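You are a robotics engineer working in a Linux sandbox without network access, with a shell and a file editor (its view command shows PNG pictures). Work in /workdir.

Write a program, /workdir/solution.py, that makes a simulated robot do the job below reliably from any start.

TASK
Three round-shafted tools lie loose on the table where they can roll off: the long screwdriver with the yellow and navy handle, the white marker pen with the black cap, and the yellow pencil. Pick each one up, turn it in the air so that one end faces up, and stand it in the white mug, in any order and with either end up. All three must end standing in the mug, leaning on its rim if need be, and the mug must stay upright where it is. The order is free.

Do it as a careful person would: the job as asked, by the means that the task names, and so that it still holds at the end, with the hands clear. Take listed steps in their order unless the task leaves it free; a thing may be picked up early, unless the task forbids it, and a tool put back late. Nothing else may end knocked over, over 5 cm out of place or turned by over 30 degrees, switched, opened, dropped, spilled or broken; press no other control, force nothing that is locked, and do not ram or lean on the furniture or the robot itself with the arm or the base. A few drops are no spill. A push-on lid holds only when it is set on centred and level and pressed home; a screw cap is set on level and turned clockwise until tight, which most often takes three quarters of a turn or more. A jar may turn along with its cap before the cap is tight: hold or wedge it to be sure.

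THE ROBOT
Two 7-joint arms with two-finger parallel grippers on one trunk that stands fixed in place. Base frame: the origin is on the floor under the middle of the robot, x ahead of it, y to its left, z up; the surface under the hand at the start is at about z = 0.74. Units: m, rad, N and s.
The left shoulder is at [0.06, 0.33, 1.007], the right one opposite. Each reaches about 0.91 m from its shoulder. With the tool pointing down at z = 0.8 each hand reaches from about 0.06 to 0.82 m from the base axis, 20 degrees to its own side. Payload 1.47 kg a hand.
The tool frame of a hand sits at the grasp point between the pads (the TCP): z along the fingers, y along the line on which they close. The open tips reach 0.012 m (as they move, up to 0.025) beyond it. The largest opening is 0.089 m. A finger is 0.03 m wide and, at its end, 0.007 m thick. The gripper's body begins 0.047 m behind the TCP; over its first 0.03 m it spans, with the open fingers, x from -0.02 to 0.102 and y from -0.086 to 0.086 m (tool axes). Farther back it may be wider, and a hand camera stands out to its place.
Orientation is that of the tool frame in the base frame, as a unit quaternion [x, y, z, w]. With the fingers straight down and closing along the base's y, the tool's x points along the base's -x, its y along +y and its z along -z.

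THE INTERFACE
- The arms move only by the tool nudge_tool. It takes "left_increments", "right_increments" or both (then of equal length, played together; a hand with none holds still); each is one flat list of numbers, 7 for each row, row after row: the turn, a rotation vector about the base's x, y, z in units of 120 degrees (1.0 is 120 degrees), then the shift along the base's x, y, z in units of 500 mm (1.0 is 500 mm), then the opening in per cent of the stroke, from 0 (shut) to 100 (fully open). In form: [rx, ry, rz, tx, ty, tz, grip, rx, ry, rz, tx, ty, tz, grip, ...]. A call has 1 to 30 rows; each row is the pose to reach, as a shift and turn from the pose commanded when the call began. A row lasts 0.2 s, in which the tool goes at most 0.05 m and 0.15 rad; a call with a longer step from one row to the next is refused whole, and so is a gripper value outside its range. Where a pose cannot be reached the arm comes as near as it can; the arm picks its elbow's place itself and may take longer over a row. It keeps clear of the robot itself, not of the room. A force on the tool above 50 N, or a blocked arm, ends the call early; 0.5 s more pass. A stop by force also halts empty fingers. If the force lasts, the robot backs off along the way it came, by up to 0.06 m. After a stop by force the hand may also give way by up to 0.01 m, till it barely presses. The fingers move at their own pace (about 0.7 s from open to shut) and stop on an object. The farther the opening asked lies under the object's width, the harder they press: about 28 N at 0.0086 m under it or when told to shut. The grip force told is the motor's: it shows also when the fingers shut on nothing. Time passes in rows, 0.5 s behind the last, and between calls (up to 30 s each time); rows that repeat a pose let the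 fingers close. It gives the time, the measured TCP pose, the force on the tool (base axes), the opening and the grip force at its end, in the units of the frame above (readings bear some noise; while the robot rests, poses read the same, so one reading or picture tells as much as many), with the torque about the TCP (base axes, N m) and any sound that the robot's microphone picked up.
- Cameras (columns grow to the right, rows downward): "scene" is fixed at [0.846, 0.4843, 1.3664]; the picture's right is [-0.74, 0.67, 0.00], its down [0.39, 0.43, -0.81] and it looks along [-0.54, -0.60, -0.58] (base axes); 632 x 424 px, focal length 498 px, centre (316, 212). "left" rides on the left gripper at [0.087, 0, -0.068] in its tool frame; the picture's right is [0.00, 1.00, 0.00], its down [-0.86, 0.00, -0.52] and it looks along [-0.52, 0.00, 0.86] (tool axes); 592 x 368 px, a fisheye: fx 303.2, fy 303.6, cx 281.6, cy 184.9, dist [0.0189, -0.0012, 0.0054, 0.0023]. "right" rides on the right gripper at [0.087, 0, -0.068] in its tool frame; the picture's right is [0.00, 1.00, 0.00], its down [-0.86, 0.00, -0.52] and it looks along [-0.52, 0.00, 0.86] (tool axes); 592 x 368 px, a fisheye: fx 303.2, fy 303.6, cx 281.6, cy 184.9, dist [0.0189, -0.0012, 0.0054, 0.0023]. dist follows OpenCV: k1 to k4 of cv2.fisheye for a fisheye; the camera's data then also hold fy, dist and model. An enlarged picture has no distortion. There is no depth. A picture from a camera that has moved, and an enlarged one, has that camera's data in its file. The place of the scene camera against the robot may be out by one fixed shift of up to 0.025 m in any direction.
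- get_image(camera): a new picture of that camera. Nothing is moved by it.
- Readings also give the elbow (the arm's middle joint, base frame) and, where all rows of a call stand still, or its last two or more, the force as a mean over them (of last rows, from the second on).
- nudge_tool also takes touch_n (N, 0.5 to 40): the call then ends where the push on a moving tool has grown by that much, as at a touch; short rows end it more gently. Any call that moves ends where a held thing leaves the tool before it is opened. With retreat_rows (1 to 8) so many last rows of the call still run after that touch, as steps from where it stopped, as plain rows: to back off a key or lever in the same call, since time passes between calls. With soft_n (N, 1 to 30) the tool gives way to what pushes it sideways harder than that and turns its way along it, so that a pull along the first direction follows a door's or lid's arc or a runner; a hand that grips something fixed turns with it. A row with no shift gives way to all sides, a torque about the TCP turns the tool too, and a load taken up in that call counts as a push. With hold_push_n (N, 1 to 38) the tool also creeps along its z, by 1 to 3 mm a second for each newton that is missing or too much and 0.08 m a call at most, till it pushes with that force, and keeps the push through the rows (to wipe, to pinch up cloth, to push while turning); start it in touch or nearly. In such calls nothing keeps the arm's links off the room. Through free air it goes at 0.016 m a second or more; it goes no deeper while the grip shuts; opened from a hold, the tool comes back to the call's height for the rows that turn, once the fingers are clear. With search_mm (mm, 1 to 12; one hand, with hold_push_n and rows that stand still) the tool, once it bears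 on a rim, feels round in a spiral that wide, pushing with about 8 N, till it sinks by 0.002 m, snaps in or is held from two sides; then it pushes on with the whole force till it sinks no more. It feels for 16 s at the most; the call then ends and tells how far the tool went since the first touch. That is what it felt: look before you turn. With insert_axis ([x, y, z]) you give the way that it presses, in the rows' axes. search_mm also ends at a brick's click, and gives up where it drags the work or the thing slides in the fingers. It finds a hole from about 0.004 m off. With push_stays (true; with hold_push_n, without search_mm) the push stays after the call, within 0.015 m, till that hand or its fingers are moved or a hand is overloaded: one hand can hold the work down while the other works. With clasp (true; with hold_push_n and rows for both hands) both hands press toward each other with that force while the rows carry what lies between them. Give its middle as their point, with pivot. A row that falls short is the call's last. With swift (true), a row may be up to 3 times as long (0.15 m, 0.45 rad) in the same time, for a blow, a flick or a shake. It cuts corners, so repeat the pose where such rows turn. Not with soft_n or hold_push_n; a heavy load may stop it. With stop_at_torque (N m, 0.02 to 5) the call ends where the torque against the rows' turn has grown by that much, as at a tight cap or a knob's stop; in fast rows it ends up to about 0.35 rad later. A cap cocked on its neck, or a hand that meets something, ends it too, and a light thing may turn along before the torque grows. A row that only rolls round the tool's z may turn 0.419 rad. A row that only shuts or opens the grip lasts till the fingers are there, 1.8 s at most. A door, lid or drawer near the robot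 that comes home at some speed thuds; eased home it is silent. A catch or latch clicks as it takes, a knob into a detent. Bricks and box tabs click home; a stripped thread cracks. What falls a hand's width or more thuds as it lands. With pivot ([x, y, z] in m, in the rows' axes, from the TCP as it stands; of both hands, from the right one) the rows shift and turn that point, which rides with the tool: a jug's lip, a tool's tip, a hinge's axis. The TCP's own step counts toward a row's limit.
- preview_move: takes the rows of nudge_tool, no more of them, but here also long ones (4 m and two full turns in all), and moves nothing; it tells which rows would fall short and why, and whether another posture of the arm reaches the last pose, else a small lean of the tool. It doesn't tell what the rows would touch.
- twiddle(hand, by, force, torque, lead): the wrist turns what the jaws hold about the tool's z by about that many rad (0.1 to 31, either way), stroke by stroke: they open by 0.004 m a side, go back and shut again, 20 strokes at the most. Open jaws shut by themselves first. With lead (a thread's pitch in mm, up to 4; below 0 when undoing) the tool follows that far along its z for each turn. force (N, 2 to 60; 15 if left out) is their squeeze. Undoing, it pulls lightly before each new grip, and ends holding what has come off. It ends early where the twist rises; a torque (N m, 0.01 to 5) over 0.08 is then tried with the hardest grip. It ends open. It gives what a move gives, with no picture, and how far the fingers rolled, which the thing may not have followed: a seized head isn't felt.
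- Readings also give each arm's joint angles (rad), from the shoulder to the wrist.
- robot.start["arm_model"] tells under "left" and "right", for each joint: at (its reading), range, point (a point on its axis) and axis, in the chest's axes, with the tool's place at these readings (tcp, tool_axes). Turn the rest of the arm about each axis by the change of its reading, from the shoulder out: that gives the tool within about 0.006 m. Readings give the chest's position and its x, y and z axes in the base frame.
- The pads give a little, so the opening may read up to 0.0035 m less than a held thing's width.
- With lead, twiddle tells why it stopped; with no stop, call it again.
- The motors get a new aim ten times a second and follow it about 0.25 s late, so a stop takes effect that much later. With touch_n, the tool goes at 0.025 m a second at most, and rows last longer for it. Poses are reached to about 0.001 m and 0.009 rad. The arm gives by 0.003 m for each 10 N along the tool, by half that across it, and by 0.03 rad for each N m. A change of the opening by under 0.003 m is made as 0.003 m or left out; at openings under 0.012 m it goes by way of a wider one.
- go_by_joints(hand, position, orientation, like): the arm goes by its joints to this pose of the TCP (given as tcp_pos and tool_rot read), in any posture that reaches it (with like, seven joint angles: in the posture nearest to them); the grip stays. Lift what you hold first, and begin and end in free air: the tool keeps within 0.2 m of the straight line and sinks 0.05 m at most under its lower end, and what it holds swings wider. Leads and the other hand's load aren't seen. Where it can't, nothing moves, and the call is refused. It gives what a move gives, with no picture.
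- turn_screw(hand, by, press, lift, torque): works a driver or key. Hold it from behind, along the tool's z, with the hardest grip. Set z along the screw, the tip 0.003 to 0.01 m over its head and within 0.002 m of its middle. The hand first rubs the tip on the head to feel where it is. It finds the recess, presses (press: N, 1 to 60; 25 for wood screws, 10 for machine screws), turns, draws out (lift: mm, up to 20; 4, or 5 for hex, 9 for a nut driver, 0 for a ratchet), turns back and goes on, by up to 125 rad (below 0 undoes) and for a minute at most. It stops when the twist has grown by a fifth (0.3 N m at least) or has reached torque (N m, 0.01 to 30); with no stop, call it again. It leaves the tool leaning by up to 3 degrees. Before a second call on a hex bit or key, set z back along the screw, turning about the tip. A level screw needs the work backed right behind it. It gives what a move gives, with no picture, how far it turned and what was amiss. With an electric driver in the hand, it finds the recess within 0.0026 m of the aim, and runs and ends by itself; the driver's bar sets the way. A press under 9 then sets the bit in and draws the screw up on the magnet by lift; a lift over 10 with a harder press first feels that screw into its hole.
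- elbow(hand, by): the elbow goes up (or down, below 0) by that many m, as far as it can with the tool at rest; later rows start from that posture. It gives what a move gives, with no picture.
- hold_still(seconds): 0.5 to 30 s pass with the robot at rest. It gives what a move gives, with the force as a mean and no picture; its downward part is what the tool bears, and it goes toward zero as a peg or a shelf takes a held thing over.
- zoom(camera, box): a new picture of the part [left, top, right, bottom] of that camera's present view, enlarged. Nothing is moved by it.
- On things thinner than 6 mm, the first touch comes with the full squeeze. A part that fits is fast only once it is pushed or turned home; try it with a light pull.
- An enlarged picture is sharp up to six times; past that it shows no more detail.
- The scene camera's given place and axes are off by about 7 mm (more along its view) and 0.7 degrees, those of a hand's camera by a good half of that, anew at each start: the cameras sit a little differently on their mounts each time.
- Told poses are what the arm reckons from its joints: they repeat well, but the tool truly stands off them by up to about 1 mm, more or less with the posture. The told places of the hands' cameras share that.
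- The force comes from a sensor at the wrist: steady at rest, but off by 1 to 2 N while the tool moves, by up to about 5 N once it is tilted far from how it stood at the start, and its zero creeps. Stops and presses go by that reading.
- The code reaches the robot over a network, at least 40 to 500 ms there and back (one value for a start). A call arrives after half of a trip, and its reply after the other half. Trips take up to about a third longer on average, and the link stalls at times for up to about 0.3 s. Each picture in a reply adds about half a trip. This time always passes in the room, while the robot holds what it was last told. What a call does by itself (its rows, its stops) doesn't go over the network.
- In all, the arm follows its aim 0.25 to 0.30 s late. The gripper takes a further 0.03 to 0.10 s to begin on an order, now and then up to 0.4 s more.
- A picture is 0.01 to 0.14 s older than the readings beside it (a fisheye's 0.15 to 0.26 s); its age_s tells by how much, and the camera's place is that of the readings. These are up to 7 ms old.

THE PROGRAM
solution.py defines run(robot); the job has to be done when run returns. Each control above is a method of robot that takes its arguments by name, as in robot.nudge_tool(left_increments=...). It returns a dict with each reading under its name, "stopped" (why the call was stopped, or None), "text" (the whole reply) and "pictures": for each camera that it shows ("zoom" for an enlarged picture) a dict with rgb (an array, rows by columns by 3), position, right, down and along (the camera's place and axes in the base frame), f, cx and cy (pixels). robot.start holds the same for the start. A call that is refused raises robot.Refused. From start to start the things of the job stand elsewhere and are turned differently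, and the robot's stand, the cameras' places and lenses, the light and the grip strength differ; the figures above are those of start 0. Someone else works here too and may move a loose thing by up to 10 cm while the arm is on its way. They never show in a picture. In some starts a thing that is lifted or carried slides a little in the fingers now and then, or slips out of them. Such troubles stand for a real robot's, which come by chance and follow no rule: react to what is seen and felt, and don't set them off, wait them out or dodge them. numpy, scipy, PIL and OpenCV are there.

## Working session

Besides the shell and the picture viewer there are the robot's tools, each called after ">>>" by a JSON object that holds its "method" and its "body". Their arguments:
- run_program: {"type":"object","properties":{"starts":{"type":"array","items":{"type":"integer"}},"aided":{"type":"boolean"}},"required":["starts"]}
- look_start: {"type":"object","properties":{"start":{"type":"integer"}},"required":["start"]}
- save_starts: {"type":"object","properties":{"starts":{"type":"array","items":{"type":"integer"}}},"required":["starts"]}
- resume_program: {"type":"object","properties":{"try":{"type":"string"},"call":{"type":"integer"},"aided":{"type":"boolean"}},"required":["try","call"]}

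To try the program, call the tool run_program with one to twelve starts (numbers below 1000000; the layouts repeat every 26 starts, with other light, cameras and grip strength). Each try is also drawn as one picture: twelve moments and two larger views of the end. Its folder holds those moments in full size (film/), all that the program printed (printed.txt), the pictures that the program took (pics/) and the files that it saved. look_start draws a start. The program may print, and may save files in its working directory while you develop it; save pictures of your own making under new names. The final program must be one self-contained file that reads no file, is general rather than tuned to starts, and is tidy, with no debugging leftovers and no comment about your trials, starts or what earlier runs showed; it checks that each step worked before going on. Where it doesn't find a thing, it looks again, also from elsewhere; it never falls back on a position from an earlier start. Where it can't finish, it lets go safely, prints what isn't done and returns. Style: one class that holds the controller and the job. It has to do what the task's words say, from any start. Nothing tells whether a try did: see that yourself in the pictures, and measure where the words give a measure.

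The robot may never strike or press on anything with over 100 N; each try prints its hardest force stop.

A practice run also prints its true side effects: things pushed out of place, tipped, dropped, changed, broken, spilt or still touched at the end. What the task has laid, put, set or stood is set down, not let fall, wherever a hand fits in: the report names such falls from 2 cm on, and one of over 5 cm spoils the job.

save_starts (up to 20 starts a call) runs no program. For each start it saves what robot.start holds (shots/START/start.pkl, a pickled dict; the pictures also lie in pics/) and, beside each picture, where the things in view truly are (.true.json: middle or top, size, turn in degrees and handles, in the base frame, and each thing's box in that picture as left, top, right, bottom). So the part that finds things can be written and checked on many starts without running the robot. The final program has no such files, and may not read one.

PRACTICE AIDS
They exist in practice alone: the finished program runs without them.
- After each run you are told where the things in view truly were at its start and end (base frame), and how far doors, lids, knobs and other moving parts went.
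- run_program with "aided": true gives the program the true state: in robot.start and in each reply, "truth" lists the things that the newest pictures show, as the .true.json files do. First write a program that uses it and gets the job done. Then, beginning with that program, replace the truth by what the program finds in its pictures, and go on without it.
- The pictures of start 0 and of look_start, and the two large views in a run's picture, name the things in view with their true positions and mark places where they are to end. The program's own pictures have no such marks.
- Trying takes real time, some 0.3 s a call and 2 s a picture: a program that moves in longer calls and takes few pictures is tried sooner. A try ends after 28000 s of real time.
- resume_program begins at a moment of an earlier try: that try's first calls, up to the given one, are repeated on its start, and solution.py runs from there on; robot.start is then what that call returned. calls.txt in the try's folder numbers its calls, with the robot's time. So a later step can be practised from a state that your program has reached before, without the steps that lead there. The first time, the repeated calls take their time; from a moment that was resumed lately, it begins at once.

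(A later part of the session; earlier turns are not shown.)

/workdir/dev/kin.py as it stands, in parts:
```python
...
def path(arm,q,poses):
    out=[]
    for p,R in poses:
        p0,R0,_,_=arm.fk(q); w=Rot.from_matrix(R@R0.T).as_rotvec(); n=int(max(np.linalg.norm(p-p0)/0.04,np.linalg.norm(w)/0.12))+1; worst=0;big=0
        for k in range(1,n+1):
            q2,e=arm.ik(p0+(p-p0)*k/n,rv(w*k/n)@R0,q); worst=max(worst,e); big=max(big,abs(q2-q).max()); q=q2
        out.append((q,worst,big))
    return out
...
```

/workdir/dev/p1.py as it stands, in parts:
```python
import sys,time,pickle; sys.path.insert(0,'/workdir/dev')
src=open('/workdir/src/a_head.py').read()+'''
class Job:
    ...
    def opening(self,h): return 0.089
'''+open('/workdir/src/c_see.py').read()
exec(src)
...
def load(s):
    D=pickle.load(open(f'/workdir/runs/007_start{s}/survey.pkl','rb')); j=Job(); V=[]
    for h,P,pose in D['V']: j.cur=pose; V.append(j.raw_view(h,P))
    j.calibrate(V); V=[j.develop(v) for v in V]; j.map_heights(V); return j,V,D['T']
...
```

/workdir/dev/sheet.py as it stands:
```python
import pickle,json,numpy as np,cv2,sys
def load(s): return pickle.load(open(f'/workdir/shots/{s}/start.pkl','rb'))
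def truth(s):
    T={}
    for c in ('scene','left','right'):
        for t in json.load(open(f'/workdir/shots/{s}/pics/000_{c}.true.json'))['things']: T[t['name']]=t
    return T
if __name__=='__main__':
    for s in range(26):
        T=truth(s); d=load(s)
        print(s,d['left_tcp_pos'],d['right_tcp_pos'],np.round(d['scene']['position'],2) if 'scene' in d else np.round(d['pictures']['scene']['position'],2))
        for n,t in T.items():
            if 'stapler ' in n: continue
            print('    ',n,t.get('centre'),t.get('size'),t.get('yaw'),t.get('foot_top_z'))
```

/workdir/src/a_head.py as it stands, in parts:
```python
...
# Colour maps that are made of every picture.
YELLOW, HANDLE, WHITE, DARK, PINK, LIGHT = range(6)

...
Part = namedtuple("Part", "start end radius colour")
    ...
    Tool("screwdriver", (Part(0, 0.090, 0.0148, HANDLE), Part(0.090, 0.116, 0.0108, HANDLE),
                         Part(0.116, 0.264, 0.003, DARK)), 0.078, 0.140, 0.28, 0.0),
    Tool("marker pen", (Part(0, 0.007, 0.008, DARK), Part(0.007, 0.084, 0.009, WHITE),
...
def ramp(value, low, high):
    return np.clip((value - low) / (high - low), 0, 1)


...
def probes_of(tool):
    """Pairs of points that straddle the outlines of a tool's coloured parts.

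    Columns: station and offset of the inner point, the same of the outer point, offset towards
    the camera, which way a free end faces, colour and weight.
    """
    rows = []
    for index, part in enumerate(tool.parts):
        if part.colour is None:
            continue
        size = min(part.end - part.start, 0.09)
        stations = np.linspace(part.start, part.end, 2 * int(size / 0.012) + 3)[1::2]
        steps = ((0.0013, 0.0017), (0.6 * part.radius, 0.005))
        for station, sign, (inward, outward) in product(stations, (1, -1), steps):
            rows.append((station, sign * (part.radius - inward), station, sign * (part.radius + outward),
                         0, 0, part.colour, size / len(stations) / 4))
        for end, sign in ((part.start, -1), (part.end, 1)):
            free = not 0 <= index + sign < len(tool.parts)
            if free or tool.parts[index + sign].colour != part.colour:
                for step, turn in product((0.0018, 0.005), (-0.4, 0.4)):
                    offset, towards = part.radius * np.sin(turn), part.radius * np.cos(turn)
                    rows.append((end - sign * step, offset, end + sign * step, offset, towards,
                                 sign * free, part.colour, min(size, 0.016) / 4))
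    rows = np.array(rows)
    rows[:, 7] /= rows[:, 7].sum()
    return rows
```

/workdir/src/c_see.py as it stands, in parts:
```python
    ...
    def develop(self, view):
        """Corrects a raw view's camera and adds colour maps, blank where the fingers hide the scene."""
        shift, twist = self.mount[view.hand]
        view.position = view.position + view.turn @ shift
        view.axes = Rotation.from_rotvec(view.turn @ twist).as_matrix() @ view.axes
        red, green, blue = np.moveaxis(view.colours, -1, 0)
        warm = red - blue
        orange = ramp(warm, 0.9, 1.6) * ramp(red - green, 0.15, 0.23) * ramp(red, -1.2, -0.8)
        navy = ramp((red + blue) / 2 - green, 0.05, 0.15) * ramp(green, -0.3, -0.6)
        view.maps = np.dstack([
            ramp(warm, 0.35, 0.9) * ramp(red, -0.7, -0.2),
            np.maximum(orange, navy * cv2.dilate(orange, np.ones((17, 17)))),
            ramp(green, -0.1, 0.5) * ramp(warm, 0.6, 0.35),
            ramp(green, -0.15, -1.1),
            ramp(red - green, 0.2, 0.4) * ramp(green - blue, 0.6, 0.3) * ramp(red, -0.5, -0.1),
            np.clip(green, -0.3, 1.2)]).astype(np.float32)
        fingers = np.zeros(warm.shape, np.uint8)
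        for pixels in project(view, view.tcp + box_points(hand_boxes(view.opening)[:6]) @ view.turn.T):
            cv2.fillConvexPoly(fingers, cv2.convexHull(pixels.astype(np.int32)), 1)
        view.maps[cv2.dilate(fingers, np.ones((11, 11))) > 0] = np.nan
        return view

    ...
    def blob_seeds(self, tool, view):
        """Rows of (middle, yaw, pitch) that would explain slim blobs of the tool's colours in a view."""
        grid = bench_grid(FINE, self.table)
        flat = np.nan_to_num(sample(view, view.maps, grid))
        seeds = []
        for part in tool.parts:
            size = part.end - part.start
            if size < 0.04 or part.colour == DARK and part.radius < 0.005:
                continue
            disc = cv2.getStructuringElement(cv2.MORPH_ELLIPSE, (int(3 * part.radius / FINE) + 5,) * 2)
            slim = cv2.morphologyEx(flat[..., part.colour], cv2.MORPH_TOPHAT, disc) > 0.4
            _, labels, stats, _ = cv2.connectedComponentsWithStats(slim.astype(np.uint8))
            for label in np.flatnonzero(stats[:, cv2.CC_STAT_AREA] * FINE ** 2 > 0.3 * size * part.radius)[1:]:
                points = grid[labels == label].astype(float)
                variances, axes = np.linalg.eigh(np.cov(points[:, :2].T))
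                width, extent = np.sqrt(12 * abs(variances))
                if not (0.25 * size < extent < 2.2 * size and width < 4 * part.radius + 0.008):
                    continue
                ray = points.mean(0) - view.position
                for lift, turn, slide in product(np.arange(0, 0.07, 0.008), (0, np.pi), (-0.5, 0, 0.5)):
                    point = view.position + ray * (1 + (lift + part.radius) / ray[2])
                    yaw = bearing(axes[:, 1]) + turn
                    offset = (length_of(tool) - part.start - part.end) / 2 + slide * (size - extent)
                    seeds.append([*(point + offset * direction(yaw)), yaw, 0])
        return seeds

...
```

View /workdir/dev/o.png

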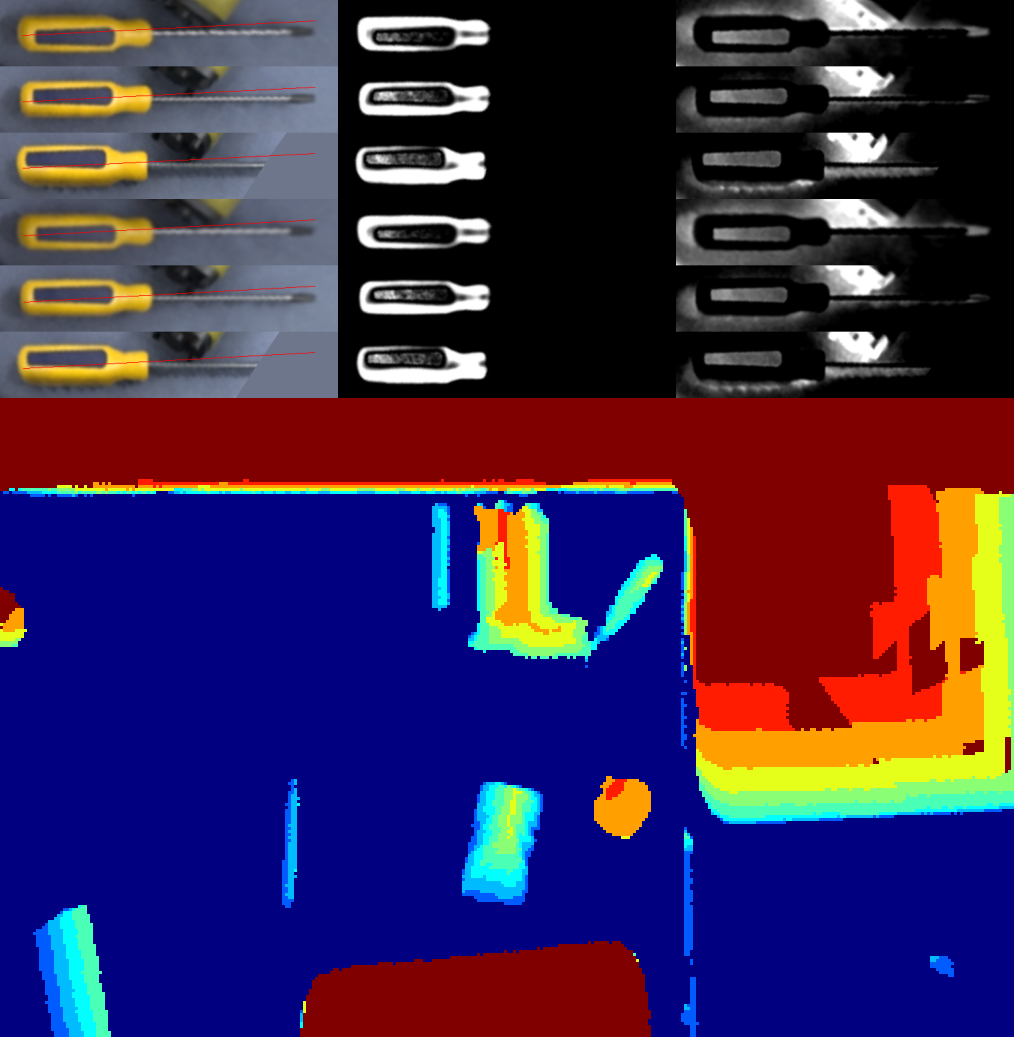

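```bash
cd /workdir; python3 - <<'E'
import re
a=open('src/a_head.py').read()
a=a.replace("YELLOW, HANDLE, WHITE, DARK, PINK, LIGHT = range(6)","YELLOW, HANDLE, WHITE, DARK, PINK, STEEL, LIGHT = range(7)")
a=a.replace("Part(0.116, 0.264, 0.003, DARK)","Part(0.116, 0.264, 0.003, STEEL)")
a=a.replace("steps = ((0.0013, 0.0017), (0.6 * part.radius, 0.005))","steps = ((0.0013, 0.0017), (min(0.004, 0.8 * part.radius), 0.005))")
open('src/a_head.py','w').write(a)
c=open('src/c_see.py').read()
c=c.replace("""        navy = ramp((red + blue) / 2 - green, 0.05, 0.15) * ramp(green, -0.3, -0.6)
""","""        navy = ramp(cv2.blur((red + blue) / 2 - green, (3, 3)), 0.03, 0.08) * ramp(green, -0.15, -0.4)
        handle = np.maximum(orange, navy * cv2.dilate(orange, np.ones((21, 21))))
        levels = np.clip(np.dstack([green, warm, warm]) * 50 + 150, 0, 255).astype(np.uint8)
        thin = cv2.absdiff(levels, cv2.medianBlur(levels, 25)).sum(-1) / 50
""")
c=c.replace("            np.maximum(orange, navy * cv2.dilate(orange, np.ones((17, 17)))),\n","            cv2.morphologyEx(handle, cv2.MORPH_CLOSE, np.ones((7, 7))),\n")
c=c.replace("            np.clip(green, -0.3, 1.2)])","            ramp(thin, 0.1, 0.6),\n            np.clip(green, -0.3, 1.2)])")
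c=c.replace("size < 0.04 or part.colour == DARK and part.radius < 0.005","size < 0.04 or part.colour == STEEL")
open('src/c_see.py','w').write(c)
E
python3 dev/p1.py | cut -c1-150; python3 - <<'E'
import sys; sys.path.insert(0,'/workdir/dev')
from sheet import *; from kin import *
np.set_printoptions(precision=3,suppress=True)
for s in (0,1,2,7,13,20):
    d=load(s); a=Arm(d,'left'); b=Arm(d,'right'); print(d['chest position'],a.pt[0],a.pt[1],b.pt[1],d['left_tcp_pos'],d['right_tcp_pos'],d['left_joint angles'][6],d['right_joint angles'][6])
print(a.rng.T)
E
```

```text
0 mug [-0.2 -0.7 -0.4] [0.85] | [-1.9  0.  -0.6] -0.3 [0.72, 0.71] | [ 2.6 -0.1 -0.4] -0.9 [0.68, 0.67] | [ 0.3 -1.8 -0.6] -0.2 [0.84, 0.84] t 1.7 4.7
1 mug [-0.9 -0.6  0.4] [0.8] | [-2.2 -0.1  0.2] -0.2 [0.66, 0.65] | [2.6 1.8 0.4] -0.2 [0.68, 0.66] | [ 1.3 -0.2  0.2] 0.0 [0.92, 0.9] t 1.5 4.4
3 mug [1.1 0.2 0.1] [0.89] | [-0.5  1.8 -0.1] -0.6 [0.64, 0.64] | [0.6 2.8 0.1] -0.3 [0.73, 0.72] | [-2.7  0.4 -0.1] -0.5 [0.82, 0.82] t 1.5 4.6
5 mug [ 1.2  0.1 -1.3] [0.86] | [-0.9 -0.7 -1.5] -0.3 [0.71, 0.7] | [ 0.4  0.4 -1.3] -0.6 [0.69, 0.68] | [-2.3 -0.3 -1.5] -0.5 [0.69, 0.69] t 1.5 4.7
6 mug [ 1.5  0.7 -1.1] [0.85] | [-0.8 -0.  -1.3] -0.0 [0.7, 0.7] | [ 2.5  0.6 -1.1] -0.3 [0.7, 0.69] | [-1.7  0.3 -1.3] 0.8 [0.74, 0.73] t 1.4 4.5
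9 mug [-0.3  0.1 -0.2] [0.84] | [-0.4  1.  -0.4] -0.5 [0.63, 0.63] | [ 0.9  2.2 -0.2] -0.5 [0.71, 0.7] | [-1.4  0.5 -0.4] -0.5 [0.9, 0.9] t 1.3 4.6
11 mug [-1.  -1.2  0.5] [0.82] | [-1.  -1.   0.3] -0.5 [0.72, 0.71] | [0.8 0.7 0.5] -0.6 [0.73, 0.72] | [-3.7 -1.1  0.3] -0.3 [0.67, 0.66] t 1.5 4.7
13 mug [-1.4 -0.5 -1.9] [0.85] | [-1.8 -0.9 -2.1] -0.0 [0.68, 0.68] | [ 1.9 -0.  -1.9] -0.5 [0.64, 0.64] | [-1.1  1.6 -2.1] 0.2 [0.72, 0.72] t 1.4 4.8
14 mug [-1.5  0.7 -1.7] [0.88] | [-1.6 -0.6 -1.9] -0.0 [0.65, 0.64] | [ 2.1 -0.1 -1.7] -0.4 [0.65, 0.64] | [-0.7  1.3 -1.9] -0.2 [0.84, 0.84] t 1.5 4.
18 mug [-2.9  4.1  0.6] [0.72] | [ 0.6 -0.1 -5.5] 0.1 [0.66, 0.58] | [2.8 3.1 0.6] -0.5 [0.71, 0.7] | [ 1.8 -1.2  0.4] 0.4 [0.68, 0.63] t 1.5 4.3
21 mug [-0.6  0.7 -0.9] [0.62] | [-1.  -0.9 -1.1] -0.1 [0.7, 0.69] | [ 2.8  0.5 -0.9] -0.4 [0.71, 0.7] | [ 0.9 -0.6 -1.1] -0.3 [0.83, 0.83] t 1.4 4.2
23 mug [-2.8  0.6 -1.3] [0.67] | [-3.7 -0.1 -1.5] -0.0 [0.65, 0.64] | [ 2.2  1.3 -1.3] 0.1 [0.71, 0.7] | [-1.  -2.  -1.5] 0.1 [0.79, 0.79] t 1.4 4.4
[0.0, -0.0001, 1.0069] [0.06  0.33  1.007] [0.06  0.33  1.007] [ 0.06  -0.33   1.007] [0.4344, 0.1586, 1.072] [0.3528, -0.1693, 1.1311] -2.475 -2.405
[0.0001, -0.0001, 1.0069] [0.06  0.33  1.007] [0.06  0.33  1.007] [ 0.06  -0.33   1.007] [0.4413, 0.1391, 1.0605] [0.3586, -0.1555, 1.1363] -2.656 -2.381
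[0.0001, 0.0001, 1.0069] [0.06  0.33  1.007] [0.06  0.33  1.007] [ 0.06  -0.33   1.007] [0.4289, 0.1734, 1.0549] [0.3901, -0.2484, 1.0839] -2.449 -2.426
[-0.0001, 0.0, 1.007] [0.06  0.33  1.007] [0.06  0.33  1.007] [ 0.06  -0.33   1.007] [0.3589, 0.1559, 1.1241] [0.413, -0.2091, 1.0494] -2.433 -2.417
[-0.0, 0.0, 1.007] [0.06  0.33  1.007] [0.06  0.33  1.007] [ 0.06  -0.33   1.007] [0.3707, 0.1267, 1.0849] [0.377, -0.2683, 1.0989] -2.459 -2.428
[0.0001, 0.0, 1.007] [0.06  0.33  1.007] [0.06  0.33  1.007] [ 0.06  -0.33   1.007] [0.3622, 0.1487, 1.1545] [0.3493, -0.178, 1.11] -2.412 -2.407
[[-3.054 -2.025 -3.054 -0.052 -3.054 -1.658 -3.054]
 [ 3.054  2.059  3.054  3.159  3.054  3.107  3.054]]
```

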